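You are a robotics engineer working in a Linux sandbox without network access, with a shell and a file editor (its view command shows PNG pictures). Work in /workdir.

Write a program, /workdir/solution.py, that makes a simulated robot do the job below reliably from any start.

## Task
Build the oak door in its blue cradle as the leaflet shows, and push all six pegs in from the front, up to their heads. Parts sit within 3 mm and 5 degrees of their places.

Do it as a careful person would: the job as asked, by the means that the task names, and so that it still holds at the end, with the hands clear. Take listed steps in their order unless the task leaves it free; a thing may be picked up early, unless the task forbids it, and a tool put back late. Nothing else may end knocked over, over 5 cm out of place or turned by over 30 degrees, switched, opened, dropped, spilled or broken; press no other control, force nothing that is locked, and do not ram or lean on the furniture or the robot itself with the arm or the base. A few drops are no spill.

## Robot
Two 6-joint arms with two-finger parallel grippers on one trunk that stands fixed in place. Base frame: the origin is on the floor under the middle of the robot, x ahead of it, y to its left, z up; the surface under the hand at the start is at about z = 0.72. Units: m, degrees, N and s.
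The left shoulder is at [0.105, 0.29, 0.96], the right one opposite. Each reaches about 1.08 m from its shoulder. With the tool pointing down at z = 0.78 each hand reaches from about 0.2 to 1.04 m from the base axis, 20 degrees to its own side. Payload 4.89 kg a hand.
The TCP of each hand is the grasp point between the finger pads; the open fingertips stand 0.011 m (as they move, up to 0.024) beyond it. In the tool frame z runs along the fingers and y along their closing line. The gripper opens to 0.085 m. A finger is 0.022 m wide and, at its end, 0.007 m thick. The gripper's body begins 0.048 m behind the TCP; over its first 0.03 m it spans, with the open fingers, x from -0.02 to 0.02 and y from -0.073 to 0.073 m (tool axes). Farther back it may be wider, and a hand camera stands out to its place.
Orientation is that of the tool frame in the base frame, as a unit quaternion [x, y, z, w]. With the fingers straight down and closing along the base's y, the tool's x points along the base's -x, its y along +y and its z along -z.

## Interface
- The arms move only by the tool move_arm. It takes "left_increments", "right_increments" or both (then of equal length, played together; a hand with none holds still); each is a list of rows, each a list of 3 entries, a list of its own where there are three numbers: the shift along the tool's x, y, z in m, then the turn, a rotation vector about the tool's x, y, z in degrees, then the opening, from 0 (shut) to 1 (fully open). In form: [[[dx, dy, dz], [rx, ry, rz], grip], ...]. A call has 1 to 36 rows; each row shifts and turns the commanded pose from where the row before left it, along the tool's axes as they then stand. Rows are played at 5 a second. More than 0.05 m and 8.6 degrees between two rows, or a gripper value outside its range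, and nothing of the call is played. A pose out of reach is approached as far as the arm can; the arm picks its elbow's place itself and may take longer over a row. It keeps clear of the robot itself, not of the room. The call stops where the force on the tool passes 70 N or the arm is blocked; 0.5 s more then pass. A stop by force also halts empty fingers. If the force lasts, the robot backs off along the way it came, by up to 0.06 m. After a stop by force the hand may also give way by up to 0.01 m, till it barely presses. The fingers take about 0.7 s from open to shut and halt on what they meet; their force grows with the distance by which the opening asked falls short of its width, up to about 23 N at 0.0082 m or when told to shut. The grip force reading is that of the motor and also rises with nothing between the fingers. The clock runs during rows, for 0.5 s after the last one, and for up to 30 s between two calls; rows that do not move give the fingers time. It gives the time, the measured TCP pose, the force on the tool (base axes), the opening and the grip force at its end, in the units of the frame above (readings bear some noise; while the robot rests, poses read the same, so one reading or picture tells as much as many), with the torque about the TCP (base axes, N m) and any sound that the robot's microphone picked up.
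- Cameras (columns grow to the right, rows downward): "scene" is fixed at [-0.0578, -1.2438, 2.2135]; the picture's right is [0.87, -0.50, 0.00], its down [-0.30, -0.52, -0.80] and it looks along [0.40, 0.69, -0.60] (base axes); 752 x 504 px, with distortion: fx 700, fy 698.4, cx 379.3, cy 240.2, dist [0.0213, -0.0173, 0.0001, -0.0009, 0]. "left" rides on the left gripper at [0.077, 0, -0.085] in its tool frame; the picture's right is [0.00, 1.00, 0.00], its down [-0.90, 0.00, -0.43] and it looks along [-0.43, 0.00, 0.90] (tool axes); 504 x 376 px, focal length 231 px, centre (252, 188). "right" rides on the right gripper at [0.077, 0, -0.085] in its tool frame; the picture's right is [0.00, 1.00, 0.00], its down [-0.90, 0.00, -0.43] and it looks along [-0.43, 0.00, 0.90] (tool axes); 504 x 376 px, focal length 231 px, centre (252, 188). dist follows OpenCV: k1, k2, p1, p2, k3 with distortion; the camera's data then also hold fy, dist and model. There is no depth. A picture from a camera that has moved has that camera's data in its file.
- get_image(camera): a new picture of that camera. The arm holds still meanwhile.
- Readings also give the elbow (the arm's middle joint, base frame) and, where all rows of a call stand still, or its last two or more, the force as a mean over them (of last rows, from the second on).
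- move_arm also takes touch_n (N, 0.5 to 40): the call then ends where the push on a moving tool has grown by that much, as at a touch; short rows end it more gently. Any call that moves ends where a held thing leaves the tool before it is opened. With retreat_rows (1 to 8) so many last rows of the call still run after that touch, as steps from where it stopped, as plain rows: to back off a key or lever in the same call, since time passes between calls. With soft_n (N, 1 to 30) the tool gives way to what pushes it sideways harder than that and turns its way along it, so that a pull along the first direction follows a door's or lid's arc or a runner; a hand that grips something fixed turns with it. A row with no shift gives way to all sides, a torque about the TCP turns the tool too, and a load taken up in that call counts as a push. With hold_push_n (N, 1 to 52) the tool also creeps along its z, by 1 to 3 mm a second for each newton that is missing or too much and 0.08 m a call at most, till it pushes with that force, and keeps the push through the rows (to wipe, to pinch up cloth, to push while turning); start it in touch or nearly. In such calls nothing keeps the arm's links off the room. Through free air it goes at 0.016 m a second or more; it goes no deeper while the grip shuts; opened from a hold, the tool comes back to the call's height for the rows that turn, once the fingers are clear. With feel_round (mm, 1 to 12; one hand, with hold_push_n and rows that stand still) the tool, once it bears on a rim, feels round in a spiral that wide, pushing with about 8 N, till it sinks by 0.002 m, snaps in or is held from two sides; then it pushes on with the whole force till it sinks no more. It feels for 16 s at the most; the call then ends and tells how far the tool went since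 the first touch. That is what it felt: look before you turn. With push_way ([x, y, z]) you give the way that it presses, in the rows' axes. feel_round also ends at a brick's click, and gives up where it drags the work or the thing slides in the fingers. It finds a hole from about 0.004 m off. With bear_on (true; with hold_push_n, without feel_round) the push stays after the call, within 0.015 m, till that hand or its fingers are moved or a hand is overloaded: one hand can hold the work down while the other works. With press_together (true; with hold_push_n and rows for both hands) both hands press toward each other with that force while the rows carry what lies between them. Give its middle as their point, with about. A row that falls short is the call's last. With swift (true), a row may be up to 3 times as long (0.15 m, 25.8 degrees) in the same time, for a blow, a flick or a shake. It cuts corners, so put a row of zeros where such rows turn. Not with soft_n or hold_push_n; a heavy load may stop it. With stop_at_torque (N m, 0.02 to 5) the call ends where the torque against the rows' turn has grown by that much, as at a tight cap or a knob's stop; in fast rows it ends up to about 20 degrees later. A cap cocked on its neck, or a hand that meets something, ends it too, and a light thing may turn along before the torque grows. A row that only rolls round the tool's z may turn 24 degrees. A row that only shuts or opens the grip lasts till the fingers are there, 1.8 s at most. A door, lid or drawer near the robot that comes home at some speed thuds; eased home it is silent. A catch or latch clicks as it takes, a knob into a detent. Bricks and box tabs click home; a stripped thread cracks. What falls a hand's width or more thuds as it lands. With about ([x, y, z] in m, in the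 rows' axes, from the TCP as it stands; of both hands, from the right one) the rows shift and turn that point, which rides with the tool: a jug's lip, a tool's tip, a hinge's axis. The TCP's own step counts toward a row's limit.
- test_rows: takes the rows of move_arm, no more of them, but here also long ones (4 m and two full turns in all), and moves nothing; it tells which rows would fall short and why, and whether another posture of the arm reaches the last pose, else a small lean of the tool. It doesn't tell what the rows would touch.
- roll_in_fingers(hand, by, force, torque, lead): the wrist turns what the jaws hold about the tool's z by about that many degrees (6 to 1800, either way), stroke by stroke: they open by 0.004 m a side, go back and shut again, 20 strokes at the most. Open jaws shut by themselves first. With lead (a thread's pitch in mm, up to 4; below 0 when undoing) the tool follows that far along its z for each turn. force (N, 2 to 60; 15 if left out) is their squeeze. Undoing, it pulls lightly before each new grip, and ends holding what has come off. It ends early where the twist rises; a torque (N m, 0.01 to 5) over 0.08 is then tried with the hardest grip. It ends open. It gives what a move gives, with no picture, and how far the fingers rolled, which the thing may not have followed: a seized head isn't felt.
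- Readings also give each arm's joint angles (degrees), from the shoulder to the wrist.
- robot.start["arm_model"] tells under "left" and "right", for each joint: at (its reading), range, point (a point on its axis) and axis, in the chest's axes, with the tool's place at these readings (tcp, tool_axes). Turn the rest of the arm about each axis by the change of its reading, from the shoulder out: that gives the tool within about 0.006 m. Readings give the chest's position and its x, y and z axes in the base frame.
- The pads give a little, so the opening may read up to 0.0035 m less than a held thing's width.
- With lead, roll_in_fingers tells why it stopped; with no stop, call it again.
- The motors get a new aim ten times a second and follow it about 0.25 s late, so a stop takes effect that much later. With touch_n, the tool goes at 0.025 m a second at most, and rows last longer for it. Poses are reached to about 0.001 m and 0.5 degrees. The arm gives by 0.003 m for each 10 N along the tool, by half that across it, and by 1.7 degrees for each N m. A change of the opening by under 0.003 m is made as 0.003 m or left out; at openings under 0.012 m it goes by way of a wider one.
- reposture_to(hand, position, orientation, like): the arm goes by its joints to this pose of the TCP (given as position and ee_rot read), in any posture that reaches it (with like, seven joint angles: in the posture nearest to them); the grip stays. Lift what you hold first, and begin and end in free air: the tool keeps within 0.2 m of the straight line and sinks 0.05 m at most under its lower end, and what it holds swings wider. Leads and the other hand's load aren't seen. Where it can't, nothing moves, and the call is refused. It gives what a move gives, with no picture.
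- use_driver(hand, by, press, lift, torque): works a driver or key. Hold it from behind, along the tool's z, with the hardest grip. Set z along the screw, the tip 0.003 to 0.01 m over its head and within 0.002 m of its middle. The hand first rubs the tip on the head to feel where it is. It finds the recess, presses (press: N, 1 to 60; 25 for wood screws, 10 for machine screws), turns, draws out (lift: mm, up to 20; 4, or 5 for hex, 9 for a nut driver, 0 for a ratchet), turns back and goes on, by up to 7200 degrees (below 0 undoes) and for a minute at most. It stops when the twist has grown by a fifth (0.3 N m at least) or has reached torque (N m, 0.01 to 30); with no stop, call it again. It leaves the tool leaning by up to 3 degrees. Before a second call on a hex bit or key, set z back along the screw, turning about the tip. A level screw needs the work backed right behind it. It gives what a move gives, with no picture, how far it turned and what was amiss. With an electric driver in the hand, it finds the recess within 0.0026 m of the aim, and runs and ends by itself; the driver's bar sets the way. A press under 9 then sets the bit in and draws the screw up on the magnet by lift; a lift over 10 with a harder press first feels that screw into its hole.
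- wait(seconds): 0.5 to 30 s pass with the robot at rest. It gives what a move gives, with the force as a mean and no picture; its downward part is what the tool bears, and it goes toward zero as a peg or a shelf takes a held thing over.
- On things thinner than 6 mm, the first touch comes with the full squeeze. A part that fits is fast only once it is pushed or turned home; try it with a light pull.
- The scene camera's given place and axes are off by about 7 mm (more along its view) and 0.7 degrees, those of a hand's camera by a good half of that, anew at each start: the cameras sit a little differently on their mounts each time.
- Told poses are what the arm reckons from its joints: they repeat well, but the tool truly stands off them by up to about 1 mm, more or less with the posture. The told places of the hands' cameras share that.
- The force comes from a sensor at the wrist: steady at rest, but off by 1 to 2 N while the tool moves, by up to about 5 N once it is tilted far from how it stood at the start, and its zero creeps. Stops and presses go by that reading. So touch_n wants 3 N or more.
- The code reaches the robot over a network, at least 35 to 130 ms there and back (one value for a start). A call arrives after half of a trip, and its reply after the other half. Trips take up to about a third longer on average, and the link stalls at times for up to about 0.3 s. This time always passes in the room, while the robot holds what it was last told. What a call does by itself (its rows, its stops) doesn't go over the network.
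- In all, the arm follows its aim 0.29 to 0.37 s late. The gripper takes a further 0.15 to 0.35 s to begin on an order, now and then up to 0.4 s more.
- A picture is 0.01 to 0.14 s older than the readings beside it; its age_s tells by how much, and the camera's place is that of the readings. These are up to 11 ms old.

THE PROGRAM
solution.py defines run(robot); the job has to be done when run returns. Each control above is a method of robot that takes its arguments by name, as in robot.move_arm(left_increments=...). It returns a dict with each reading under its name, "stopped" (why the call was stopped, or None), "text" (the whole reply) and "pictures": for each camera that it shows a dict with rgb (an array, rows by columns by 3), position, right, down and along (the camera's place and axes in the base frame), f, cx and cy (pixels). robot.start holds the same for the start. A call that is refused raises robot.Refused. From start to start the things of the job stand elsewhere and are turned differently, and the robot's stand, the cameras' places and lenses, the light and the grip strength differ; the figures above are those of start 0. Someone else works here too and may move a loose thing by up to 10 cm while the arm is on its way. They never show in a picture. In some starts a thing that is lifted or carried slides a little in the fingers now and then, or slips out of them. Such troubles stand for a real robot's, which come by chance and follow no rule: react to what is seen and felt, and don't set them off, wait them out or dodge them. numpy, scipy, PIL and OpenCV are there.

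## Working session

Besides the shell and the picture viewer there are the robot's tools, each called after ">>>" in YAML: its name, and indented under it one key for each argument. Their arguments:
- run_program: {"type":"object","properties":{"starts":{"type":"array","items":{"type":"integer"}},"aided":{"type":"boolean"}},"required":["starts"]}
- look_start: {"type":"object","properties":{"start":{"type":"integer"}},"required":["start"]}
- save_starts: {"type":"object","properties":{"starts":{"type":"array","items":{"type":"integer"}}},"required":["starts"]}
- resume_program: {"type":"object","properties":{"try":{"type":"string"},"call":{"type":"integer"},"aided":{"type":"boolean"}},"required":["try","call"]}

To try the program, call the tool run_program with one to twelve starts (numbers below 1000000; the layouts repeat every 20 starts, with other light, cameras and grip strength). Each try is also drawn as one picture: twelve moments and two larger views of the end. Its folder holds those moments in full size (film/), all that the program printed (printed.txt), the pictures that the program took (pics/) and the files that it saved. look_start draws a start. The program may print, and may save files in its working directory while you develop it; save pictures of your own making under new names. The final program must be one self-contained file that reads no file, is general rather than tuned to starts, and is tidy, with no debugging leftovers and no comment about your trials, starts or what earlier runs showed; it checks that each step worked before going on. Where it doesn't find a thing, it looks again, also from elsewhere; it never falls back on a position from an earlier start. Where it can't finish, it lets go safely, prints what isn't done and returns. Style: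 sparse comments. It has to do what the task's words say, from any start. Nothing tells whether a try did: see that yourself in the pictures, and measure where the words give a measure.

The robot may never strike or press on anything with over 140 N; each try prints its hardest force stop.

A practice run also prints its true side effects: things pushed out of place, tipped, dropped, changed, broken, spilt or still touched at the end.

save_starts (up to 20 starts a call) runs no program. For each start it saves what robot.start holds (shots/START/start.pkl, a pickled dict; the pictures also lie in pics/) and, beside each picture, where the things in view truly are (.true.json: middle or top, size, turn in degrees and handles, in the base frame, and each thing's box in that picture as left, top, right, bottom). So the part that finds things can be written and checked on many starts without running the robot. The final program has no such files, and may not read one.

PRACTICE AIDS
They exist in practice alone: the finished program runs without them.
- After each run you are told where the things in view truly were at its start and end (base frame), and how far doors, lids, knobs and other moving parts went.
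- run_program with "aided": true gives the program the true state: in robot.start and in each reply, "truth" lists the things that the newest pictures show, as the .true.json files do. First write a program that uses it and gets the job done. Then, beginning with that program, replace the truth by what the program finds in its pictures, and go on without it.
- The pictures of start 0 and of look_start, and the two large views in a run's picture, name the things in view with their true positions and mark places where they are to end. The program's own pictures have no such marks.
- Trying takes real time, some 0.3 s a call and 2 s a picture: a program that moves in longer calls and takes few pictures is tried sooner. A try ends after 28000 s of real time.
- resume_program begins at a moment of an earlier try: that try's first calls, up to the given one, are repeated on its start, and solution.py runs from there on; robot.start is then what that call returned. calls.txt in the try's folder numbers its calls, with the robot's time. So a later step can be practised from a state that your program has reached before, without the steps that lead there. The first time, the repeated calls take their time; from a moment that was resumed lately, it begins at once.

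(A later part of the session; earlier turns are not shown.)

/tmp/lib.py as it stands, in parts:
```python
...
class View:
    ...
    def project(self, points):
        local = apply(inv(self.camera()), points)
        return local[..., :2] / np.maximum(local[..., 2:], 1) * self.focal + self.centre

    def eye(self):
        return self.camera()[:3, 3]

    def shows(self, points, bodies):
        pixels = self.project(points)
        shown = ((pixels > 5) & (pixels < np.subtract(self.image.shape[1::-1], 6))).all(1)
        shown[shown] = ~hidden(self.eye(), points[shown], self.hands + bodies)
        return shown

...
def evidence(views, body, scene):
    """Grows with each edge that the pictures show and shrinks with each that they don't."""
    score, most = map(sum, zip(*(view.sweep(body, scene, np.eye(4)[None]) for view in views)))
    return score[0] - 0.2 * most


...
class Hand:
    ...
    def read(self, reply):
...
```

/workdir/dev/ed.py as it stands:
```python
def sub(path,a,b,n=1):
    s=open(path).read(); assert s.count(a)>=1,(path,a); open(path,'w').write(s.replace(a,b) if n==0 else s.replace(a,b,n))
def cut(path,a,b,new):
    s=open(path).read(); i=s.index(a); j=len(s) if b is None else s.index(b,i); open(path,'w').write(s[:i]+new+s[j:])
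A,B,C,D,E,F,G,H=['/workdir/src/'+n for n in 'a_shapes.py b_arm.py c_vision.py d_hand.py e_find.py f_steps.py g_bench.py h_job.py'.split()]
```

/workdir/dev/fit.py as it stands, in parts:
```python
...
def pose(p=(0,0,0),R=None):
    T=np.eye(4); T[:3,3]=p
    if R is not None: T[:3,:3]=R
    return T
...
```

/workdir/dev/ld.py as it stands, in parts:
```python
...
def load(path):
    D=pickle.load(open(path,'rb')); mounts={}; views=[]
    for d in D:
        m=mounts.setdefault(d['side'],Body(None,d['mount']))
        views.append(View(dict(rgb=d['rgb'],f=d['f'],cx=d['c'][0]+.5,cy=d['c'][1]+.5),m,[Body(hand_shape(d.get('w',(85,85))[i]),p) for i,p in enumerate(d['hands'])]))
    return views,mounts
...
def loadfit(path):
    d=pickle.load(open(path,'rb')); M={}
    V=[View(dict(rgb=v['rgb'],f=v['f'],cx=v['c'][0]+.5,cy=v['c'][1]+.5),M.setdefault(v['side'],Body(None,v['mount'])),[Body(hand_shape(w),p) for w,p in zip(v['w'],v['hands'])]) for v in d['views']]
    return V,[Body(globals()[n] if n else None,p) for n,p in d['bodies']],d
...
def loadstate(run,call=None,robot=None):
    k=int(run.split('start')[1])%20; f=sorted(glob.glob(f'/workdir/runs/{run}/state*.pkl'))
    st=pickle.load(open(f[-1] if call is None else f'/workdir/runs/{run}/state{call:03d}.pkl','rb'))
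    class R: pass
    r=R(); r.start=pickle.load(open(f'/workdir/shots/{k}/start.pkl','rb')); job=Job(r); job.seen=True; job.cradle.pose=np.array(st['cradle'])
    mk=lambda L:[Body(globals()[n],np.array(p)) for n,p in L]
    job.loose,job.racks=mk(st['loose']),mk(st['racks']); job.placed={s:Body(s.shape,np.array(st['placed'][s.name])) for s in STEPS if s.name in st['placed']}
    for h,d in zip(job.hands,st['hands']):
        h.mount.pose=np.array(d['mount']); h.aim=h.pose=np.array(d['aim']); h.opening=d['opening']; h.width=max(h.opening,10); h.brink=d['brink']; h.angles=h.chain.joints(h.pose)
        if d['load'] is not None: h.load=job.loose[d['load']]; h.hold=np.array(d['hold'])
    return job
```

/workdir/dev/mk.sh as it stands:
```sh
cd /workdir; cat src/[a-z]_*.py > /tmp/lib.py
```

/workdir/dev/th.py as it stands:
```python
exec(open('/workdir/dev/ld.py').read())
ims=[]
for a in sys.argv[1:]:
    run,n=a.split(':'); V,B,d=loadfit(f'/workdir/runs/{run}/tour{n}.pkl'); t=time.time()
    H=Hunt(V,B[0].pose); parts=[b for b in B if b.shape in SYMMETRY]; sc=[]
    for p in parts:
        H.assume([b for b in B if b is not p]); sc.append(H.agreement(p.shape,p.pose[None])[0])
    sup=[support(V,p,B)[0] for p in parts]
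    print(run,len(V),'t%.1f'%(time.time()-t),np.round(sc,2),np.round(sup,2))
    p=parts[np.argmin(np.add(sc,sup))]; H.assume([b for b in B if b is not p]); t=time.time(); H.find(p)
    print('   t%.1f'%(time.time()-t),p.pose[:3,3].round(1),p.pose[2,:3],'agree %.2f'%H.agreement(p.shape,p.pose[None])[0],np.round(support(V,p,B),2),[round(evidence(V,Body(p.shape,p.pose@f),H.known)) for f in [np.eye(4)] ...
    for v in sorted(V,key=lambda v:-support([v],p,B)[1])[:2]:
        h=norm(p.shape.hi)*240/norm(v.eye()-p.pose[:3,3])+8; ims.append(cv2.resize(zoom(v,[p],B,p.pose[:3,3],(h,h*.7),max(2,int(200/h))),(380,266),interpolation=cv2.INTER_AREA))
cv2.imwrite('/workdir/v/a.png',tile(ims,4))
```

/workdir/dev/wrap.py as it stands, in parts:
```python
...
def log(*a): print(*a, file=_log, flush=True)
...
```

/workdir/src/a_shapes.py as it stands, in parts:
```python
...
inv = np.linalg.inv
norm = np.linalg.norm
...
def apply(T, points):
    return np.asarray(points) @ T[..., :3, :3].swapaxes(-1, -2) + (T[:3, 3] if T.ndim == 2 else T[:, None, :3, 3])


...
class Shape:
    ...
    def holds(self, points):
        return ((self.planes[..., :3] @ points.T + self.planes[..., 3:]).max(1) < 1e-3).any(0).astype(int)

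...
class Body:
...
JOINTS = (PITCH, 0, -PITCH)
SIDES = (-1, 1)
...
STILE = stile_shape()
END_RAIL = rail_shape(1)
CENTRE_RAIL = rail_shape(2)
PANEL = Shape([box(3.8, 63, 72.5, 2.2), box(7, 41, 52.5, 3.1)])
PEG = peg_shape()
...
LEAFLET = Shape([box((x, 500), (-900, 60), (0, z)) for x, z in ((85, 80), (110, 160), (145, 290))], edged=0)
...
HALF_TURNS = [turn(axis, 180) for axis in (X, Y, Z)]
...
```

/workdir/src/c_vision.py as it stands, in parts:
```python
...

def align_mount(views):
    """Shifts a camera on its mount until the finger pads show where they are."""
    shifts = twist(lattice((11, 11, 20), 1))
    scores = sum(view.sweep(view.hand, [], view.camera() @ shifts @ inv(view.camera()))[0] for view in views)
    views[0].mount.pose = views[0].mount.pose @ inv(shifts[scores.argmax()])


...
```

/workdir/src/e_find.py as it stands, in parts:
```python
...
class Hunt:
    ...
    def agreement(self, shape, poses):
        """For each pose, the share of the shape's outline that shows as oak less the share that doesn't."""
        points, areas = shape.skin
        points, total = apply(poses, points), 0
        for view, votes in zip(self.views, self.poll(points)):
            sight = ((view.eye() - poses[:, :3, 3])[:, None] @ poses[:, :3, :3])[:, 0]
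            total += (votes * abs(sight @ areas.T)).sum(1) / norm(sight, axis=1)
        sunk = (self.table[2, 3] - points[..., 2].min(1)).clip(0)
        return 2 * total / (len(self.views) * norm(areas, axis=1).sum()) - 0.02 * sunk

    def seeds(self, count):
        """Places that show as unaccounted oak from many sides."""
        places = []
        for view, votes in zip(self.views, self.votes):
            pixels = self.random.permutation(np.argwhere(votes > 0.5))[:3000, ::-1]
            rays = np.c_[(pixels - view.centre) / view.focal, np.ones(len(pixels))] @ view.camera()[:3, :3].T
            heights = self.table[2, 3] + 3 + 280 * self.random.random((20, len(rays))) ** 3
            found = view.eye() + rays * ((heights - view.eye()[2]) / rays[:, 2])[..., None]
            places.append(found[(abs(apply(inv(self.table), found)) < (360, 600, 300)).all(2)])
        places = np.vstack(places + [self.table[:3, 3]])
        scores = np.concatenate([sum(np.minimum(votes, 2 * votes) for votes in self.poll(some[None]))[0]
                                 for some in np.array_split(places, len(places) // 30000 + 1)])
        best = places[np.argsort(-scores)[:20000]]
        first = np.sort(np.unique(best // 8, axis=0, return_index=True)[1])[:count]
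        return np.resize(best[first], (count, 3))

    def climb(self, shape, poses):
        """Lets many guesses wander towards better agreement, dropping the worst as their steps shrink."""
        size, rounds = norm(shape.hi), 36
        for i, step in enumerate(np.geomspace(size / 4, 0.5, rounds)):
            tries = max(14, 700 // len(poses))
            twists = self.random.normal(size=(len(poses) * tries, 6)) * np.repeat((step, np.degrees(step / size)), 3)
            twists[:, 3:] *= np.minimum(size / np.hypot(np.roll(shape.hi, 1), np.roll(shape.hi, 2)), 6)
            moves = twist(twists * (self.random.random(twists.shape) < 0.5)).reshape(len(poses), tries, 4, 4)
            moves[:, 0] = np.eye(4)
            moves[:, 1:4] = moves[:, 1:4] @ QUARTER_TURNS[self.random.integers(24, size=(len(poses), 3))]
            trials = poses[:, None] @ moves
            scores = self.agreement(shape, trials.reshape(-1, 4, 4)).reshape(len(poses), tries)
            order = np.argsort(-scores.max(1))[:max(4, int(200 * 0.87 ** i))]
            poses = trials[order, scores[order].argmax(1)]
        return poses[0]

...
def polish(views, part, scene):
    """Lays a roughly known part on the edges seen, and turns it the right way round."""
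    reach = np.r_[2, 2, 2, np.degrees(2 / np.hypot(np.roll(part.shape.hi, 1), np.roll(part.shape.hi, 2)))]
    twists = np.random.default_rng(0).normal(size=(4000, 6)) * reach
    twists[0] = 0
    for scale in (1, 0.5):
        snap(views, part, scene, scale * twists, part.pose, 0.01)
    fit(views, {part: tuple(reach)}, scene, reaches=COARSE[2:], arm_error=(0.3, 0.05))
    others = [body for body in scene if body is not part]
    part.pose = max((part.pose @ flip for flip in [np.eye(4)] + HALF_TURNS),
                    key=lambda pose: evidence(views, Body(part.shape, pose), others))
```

View /workdir/v/a.png

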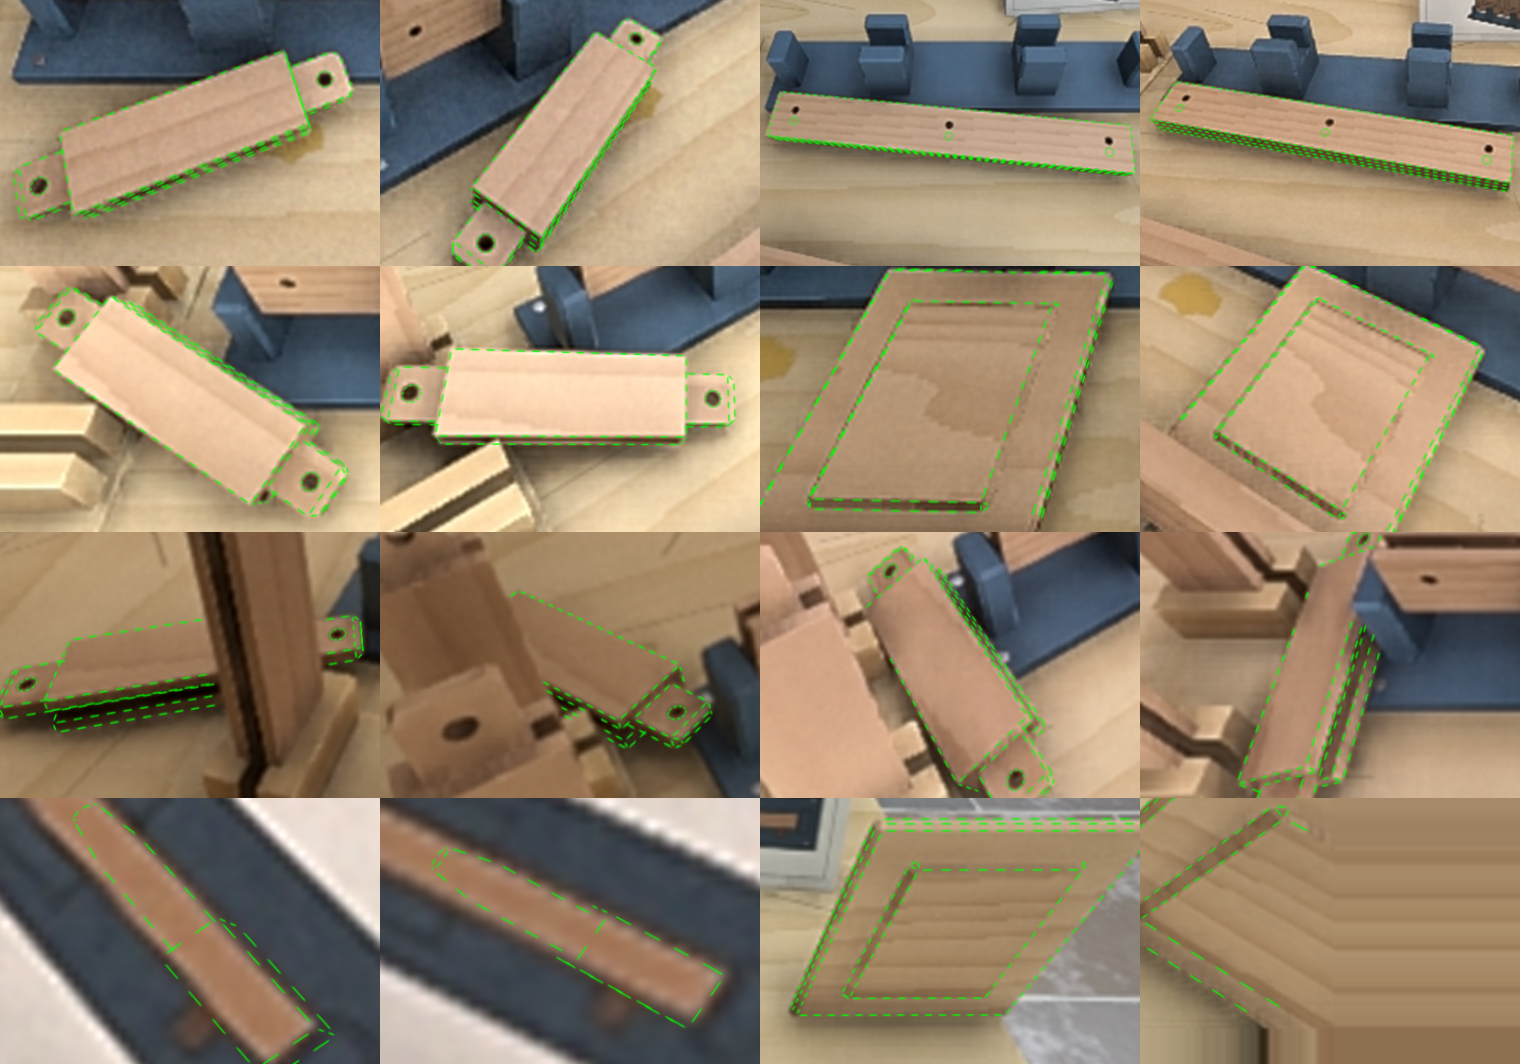

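```bash
cd /workdir && export OMP_NUM_THREADS=1 OPENBLAS_NUM_THREADS=1 && cp -r src /tmp/src_v3 && cat > /tmp/e.py <<'EOF'
exec(open('/workdir/dev/ed.py').read())
# ---- shapes
open(A,'a').write('''
SPINE = {STILE: Y, END_RAIL: Z, CENTRE_RAIL: Z, PANEL: X, PEG: X}

# The mouths of holes and grooves, each with the way from its middle to its rim.
GROOVES = [[((0, 22.5 * s, z), 7.6 * X) for z in range(-50, 51, 20)] for s in SIDES]
HOLLOWS = {END_RAIL: GROOVES[0], CENTRE_RAIL: GROOVES[0] + GROOVES[1],
           STILE: [((11 * s, y, 5.5), 9 * Y) for s in SIDES for y in JOINTS]
           + [((0, y, 22.5), 7.6 * X) for y in range(-150, 151, 60)]}
''')
sub(C,'''def align_mount(views):''','''def hollowness(views, body, scene):
    """How much darker than their rims a body's holes and grooves show."""
    mouths, rims = np.transpose(HOLLOWS[body.shape], (1, 0, 2))
    points, total = apply(body.pose, [mouths, mouths + rims, mouths - rims]), 0
    for view in views:
        shown = view.shows(points.reshape(-1, 3), [body] + scene).reshape(3, -1).all(0)
        pixels = view.project(points).astype(np.float32)
        light = np.log(cv2.remap(view.image, pixels, None, cv2.INTER_LINEAR).sum(2) + 20)
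        total += (light[1:].min(0) - light[0]).clip(0, 1) @ (shown * np.clip(norm(pixels[1] - pixels[0], axis=1) / 2 - 0.7, 0, 1))
    return total


def align_mount(views):''')
sub(E,'''    others = [body for body in scene if body is not part]
    part.pose = max((part.pose @ flip for flip in [np.eye(4)] + HALF_TURNS),
                    key=lambda pose: evidence(views, Body(part.shape, pose), others))
''','''    others, judge = [body for body in scene if body is not part], hollowness if part.shape in HOLLOWS else evidence
    part.pose = max((part.pose @ flip for flip in [np.eye(4)] + HALF_TURNS),
                    key=lambda pose: judge(views, Body(part.shape, pose), others))
''')
sub(E,'''        sunk = (self.table[2, 3] - points[..., 2].min(1)).clip(0)
        return 2 * total / (len(self.views) * norm(areas, axis=1).sum()) - 0.02 * sunk
''','''        height = points[..., 2].min(1) - self.table[2, 3]
        return 2 * total / (len(self.views) * norm(areas, axis=1).sum()) - np.maximum(-height / 50, height / 2000)

    def within(self, points):
        local = apply(inv(self.table), points)
        return (abs(local) < (360, 600, 300)).all(1) & ~LEAFLET.holds(local - 15 * X).astype(bool)
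''')
sub(E,'''            places.append(found[(abs(apply(inv(self.table), found)) < (360, 600, 300)).all(2)])
''','''            places.append(found.reshape(-1, 3)[self.within(found.reshape(-1, 3))])
''')
sub(E,'''            trials = poses[:, None] @ moves
            scores = self.agreement(shape, trials.reshape(-1, 4, 4)).reshape(len(poses), tries)
            order = np.argsort(-scores.max(1))[:max(4, int(200 * 0.87 ** i))]
            poses = trials[order, scores[order].argmax(1)]
''','''            trials = (poses[:, None] @ moves).reshape(-1, 4, 4)
            scores = (self.agreement(shape, trials) + self.within(trials[:, :3, 3])).reshape(len(poses), tries)
            order = np.argsort(-scores.max(1))[:max(4, int(200 * 0.87 ** i))]
            poses = trials[order * tries + scores[order].argmax(1)]
''')
EOF
python3 /tmp/e.py && sh dev/mk.sh && sed -i 's/round(evidence(V,Body(p.shape,p.pose@f),H.known))/round((hollowness if p.shape in HOLLOWS else evidence)(V,Body(p.shape,p.pose@f),H.known),1)/' dev/th.py && python3 dev/th.py 014_start{20,21,22,26,27,30}:2 | grep "^   " | sed 's/np.float64//g' && cat > /tmp/q.py <<'EOF'
exec(open('/workdir/dev/ld.py').read())
for d in sorted(glob.glob('/workdir/runs/014_start*')):
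    V,_,_=loadfit(d+'/tour1.pkl'); st=pickle.load(open(sorted(glob.glob(d+'/state*.pkl'))[0],'rb'))
    for v in V: pass
    for i,m in enumerate(dict.fromkeys(v.mount for v in V)): m.pose=np.array(st['hands'][i]['mount'])
    P=[Body(globals()[n],np.array(p)) for n,p in st['loose']+st['racks']]; out=[]
    for p in P[:5]:
        o=[b for b in P if b is not p]; s=STILE if p.shape is STILE else END_RAIL
        out.append([round(hollowness(V,Body(s,p.pose@f),o),1) for f in (np.eye(4),HALF_TURNS[0])]+['C']*(p.shape is CENTRE_RAIL))
    print(d[-2:],str(out).replace('np.float64',''))
print(grep:=0)
EOF
python3 /tmp/q.py; for r in 24 25 28 29 31; do grep -B1 "CHECK.*peg" runs/014_start$r/log.txt | grep -o "sup.*" | tr -d '\n' | sed 's/sup//g'; echo; done
```

```text
   t2.6 [809.  448.7 738. ] [ 0.99 -0.15  0.06] agree 1.04 [  0.71 347.71] [np.float32(7.0), np.float32(7.0), np.float32(6.7), np.float32(6.7)]
   t2.3 [765.  113.8 739.2] [ 0.98 -0.02  0.19] agree 1.04 [  0.88 451.5 ] [np.float32(16.6), np.float32(0.7), np.float32(0.6), np.float32(16.6)]
   t2.3 [789.8 515.  750.1] [0.93 0.32 0.19] agree 0.82 [  0.72 255.07] [np.float32(1.3), np.float32(0.1), np.float32(1.3), np.float32(0.1)]
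   t2.1 [940.3 452.5 734.9] [ 1.   -0.05 -0.03] agree 0.45 [  0.63 102.33] [np.float32(3.8), np.float32(0.2), np.float32(3.8), np.float32(0.2)]
   t2.1 [864.5 577.1 739.5] [ 0.92 -0.39 -0.  ] agree 0.52 [  0.68 187.9 ] [np.float32(7.6), np.float32(0.0), np.float32(7.5), np.float32(0.0)]
   t0.9 [676.2 303.6 725.7] [-0.    1.   -0.03] agree 0.58 [ 0.81 37.3 ] [(182.3), (182.3), (5.7), (5.7)]
20 [[np.float32(39.7), np.float32(0.1)], [np.float32(2.0), np.float32(0.9)], [np.float32(17.8), np.float32(0.3)], [np.float32(12.7), np.float32(5.9), 'C'], [np.float32(14.8), np.float32(0.0)]]
21 [[np.float32(40.5), np.float32(0.2)], [np.float32(3.6), np.float32(0.8)], [np.float32(12.4), np.float32(0.0)], [np.float32(15.1), np.float32(5.5), 'C'], [np.float32(17.2), np.float32(0.1)]]
22 [[np.float32(3.0), np.float32(0.8)], [np.float32(13.1), np.float32(0.1)], [np.float32(10.1), np.float32(0.1)], [np.float32(16.2), np.float32(0.0)], [np.float32(13.4), np.float32(5.1), 'C']]
23 [[np.float32(48.2), np.float32(0.3)], [np.float32(6.9), np.float32(1.1)], [np.float32(10.9), np.float32(0.0)], [np.float32(16.6), np.float32(0.1)], [np.float32(15.3), np.float32(5.3), 'C']]
24 [[np.float32(44.2), np.float32(0.3)], [np.float32(3.7), np.float32(0.8)], [np.float32(18.6), np.float32(5.4), 'C'], [np.float32(15.2), np.float32(0.1)], [np.float32(5.8), np.float32(0.1)]]
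25 [[np.float32(40.0), np.float32(0.2)], [np.float32(8.1), np.float32(0.9)], [np.float32(10.1), np.float32(0.0)], [np.float32(14.3), np.float32(4.7), 'C'], [np.float32(15.3), np.float32(0.1)]]
26 [[np.float32(44.2), np.float32(0.2)], [np.float32(0.9), np.float32(0.9)], [np.float32(9.2), np.float32(0.0)], [np.float32(14.9), np.float32(4.4), 'C'], [np.float32(14.8), np.float32(0.1)]]
27 [[np.float32(42.2), np.float32(0.1)], [np.float32(4.4), np.float32(0.9)], [np.float32(13.5), np.float32(0.1)], [np.float32(16.7), np.float32(0.1)], [np.float32(13.1), np.float32(5.5), 'C']]
28 [[np.float32(43.4), np.float32(0.1)], [np.float32(1.8), np.float32(0.8)], [np.float32(17.5), np.float32(0.1)], [np.float32(13.1), np.float32(5.5), 'C'], [np.float32(18.6), np.float32(0.0)]]
29 [[np.float32(45.6), np.float32(0.2)], [np.float32(1.5), np.float32(1.0)], [np.float32(19.4), np.float32(0.3)], [np.float32(19.8), np.float32(6.5), 'C'], [np.float32(15.7), np.float32(0.0)]]
30 [[np.float32(43.4), np.float32(0.3)], [np.float32(2.5), np.float32(0.9)], [np.float32(9.4), np.float32(0.0)], [np.float32(14.6), np.float32(4.7), 'C'], [np.float32(15.4), np.float32(0.1)]]
31 [[np.float32(44.8), np.float32(0.1)], [np.float32(4.3), np.float32(1.0)], [np.float32(14.5), np.float32(5.3), 'C'], [np.float32(18.4), np.float32(0.1)], [np.float32(10.4), np.float32(0.1)]]
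0
 [[0.65, 7.99], [0.64, 7.25]] [[0.78, 6.51], [0.69, 7.4]] [[0.71, 5.82], [0.56, 5.48]] [[0.82, 8.75], [0.63, 6.45]] [[0.82, 8.68], [0.72, 7.2]] [[0.69, 7.2], [0.7, 7.08]]
 [[0.87, 8.61], [0.65, 5.33]] [[0.73, 7.15], [0.68, 5.52]] [[0.74, 8.47], [0.62, 7.65]] [[0.63, 7.15], [0.44, 4.84]] [[0.58, 7.27], [0.43, 4.14]] [[0.75, 8.86], [0.58, 7.15]] [[0.58, 6.88], [0.45, 5.52]]
 [[0.75, 8.77], [0.55, 5.27]] [[0.74, 8.9], [0.59, 5.66]] [[0.72, 8.59], [0.54, 6.6]] [[0.77, 9.49], [0.54, 4.94]] [[0.6, 7.41], [0.61, 7.5]] [[0.77, 9.41], [0.54, 6.7]]
 [[0.75, 7.23], [0.66, 5.37]] [[0.72, 7.06], [0.6, 4.89]] [[0.81, 9.5], [0.64, 7.92]] [[0.34, 3.11], [0.17, 0.93]] [[0.71, 9.39], [0.58, 7.08]] [[0.49, 5.91], [0.47, 5.77]]
 [[0.77, 7.43], [0.59, 4.83]] [[0.64, 5.69], [0.58, 4.72]] [[0.67, 7.81], [0.5, 6.13]] [[0.64, 6.6], [0.57, 4.73]] [[0.6, 6.15], [0.68, 7.14]] [[0.75, 8.96], [0.56, 6.89]]
```

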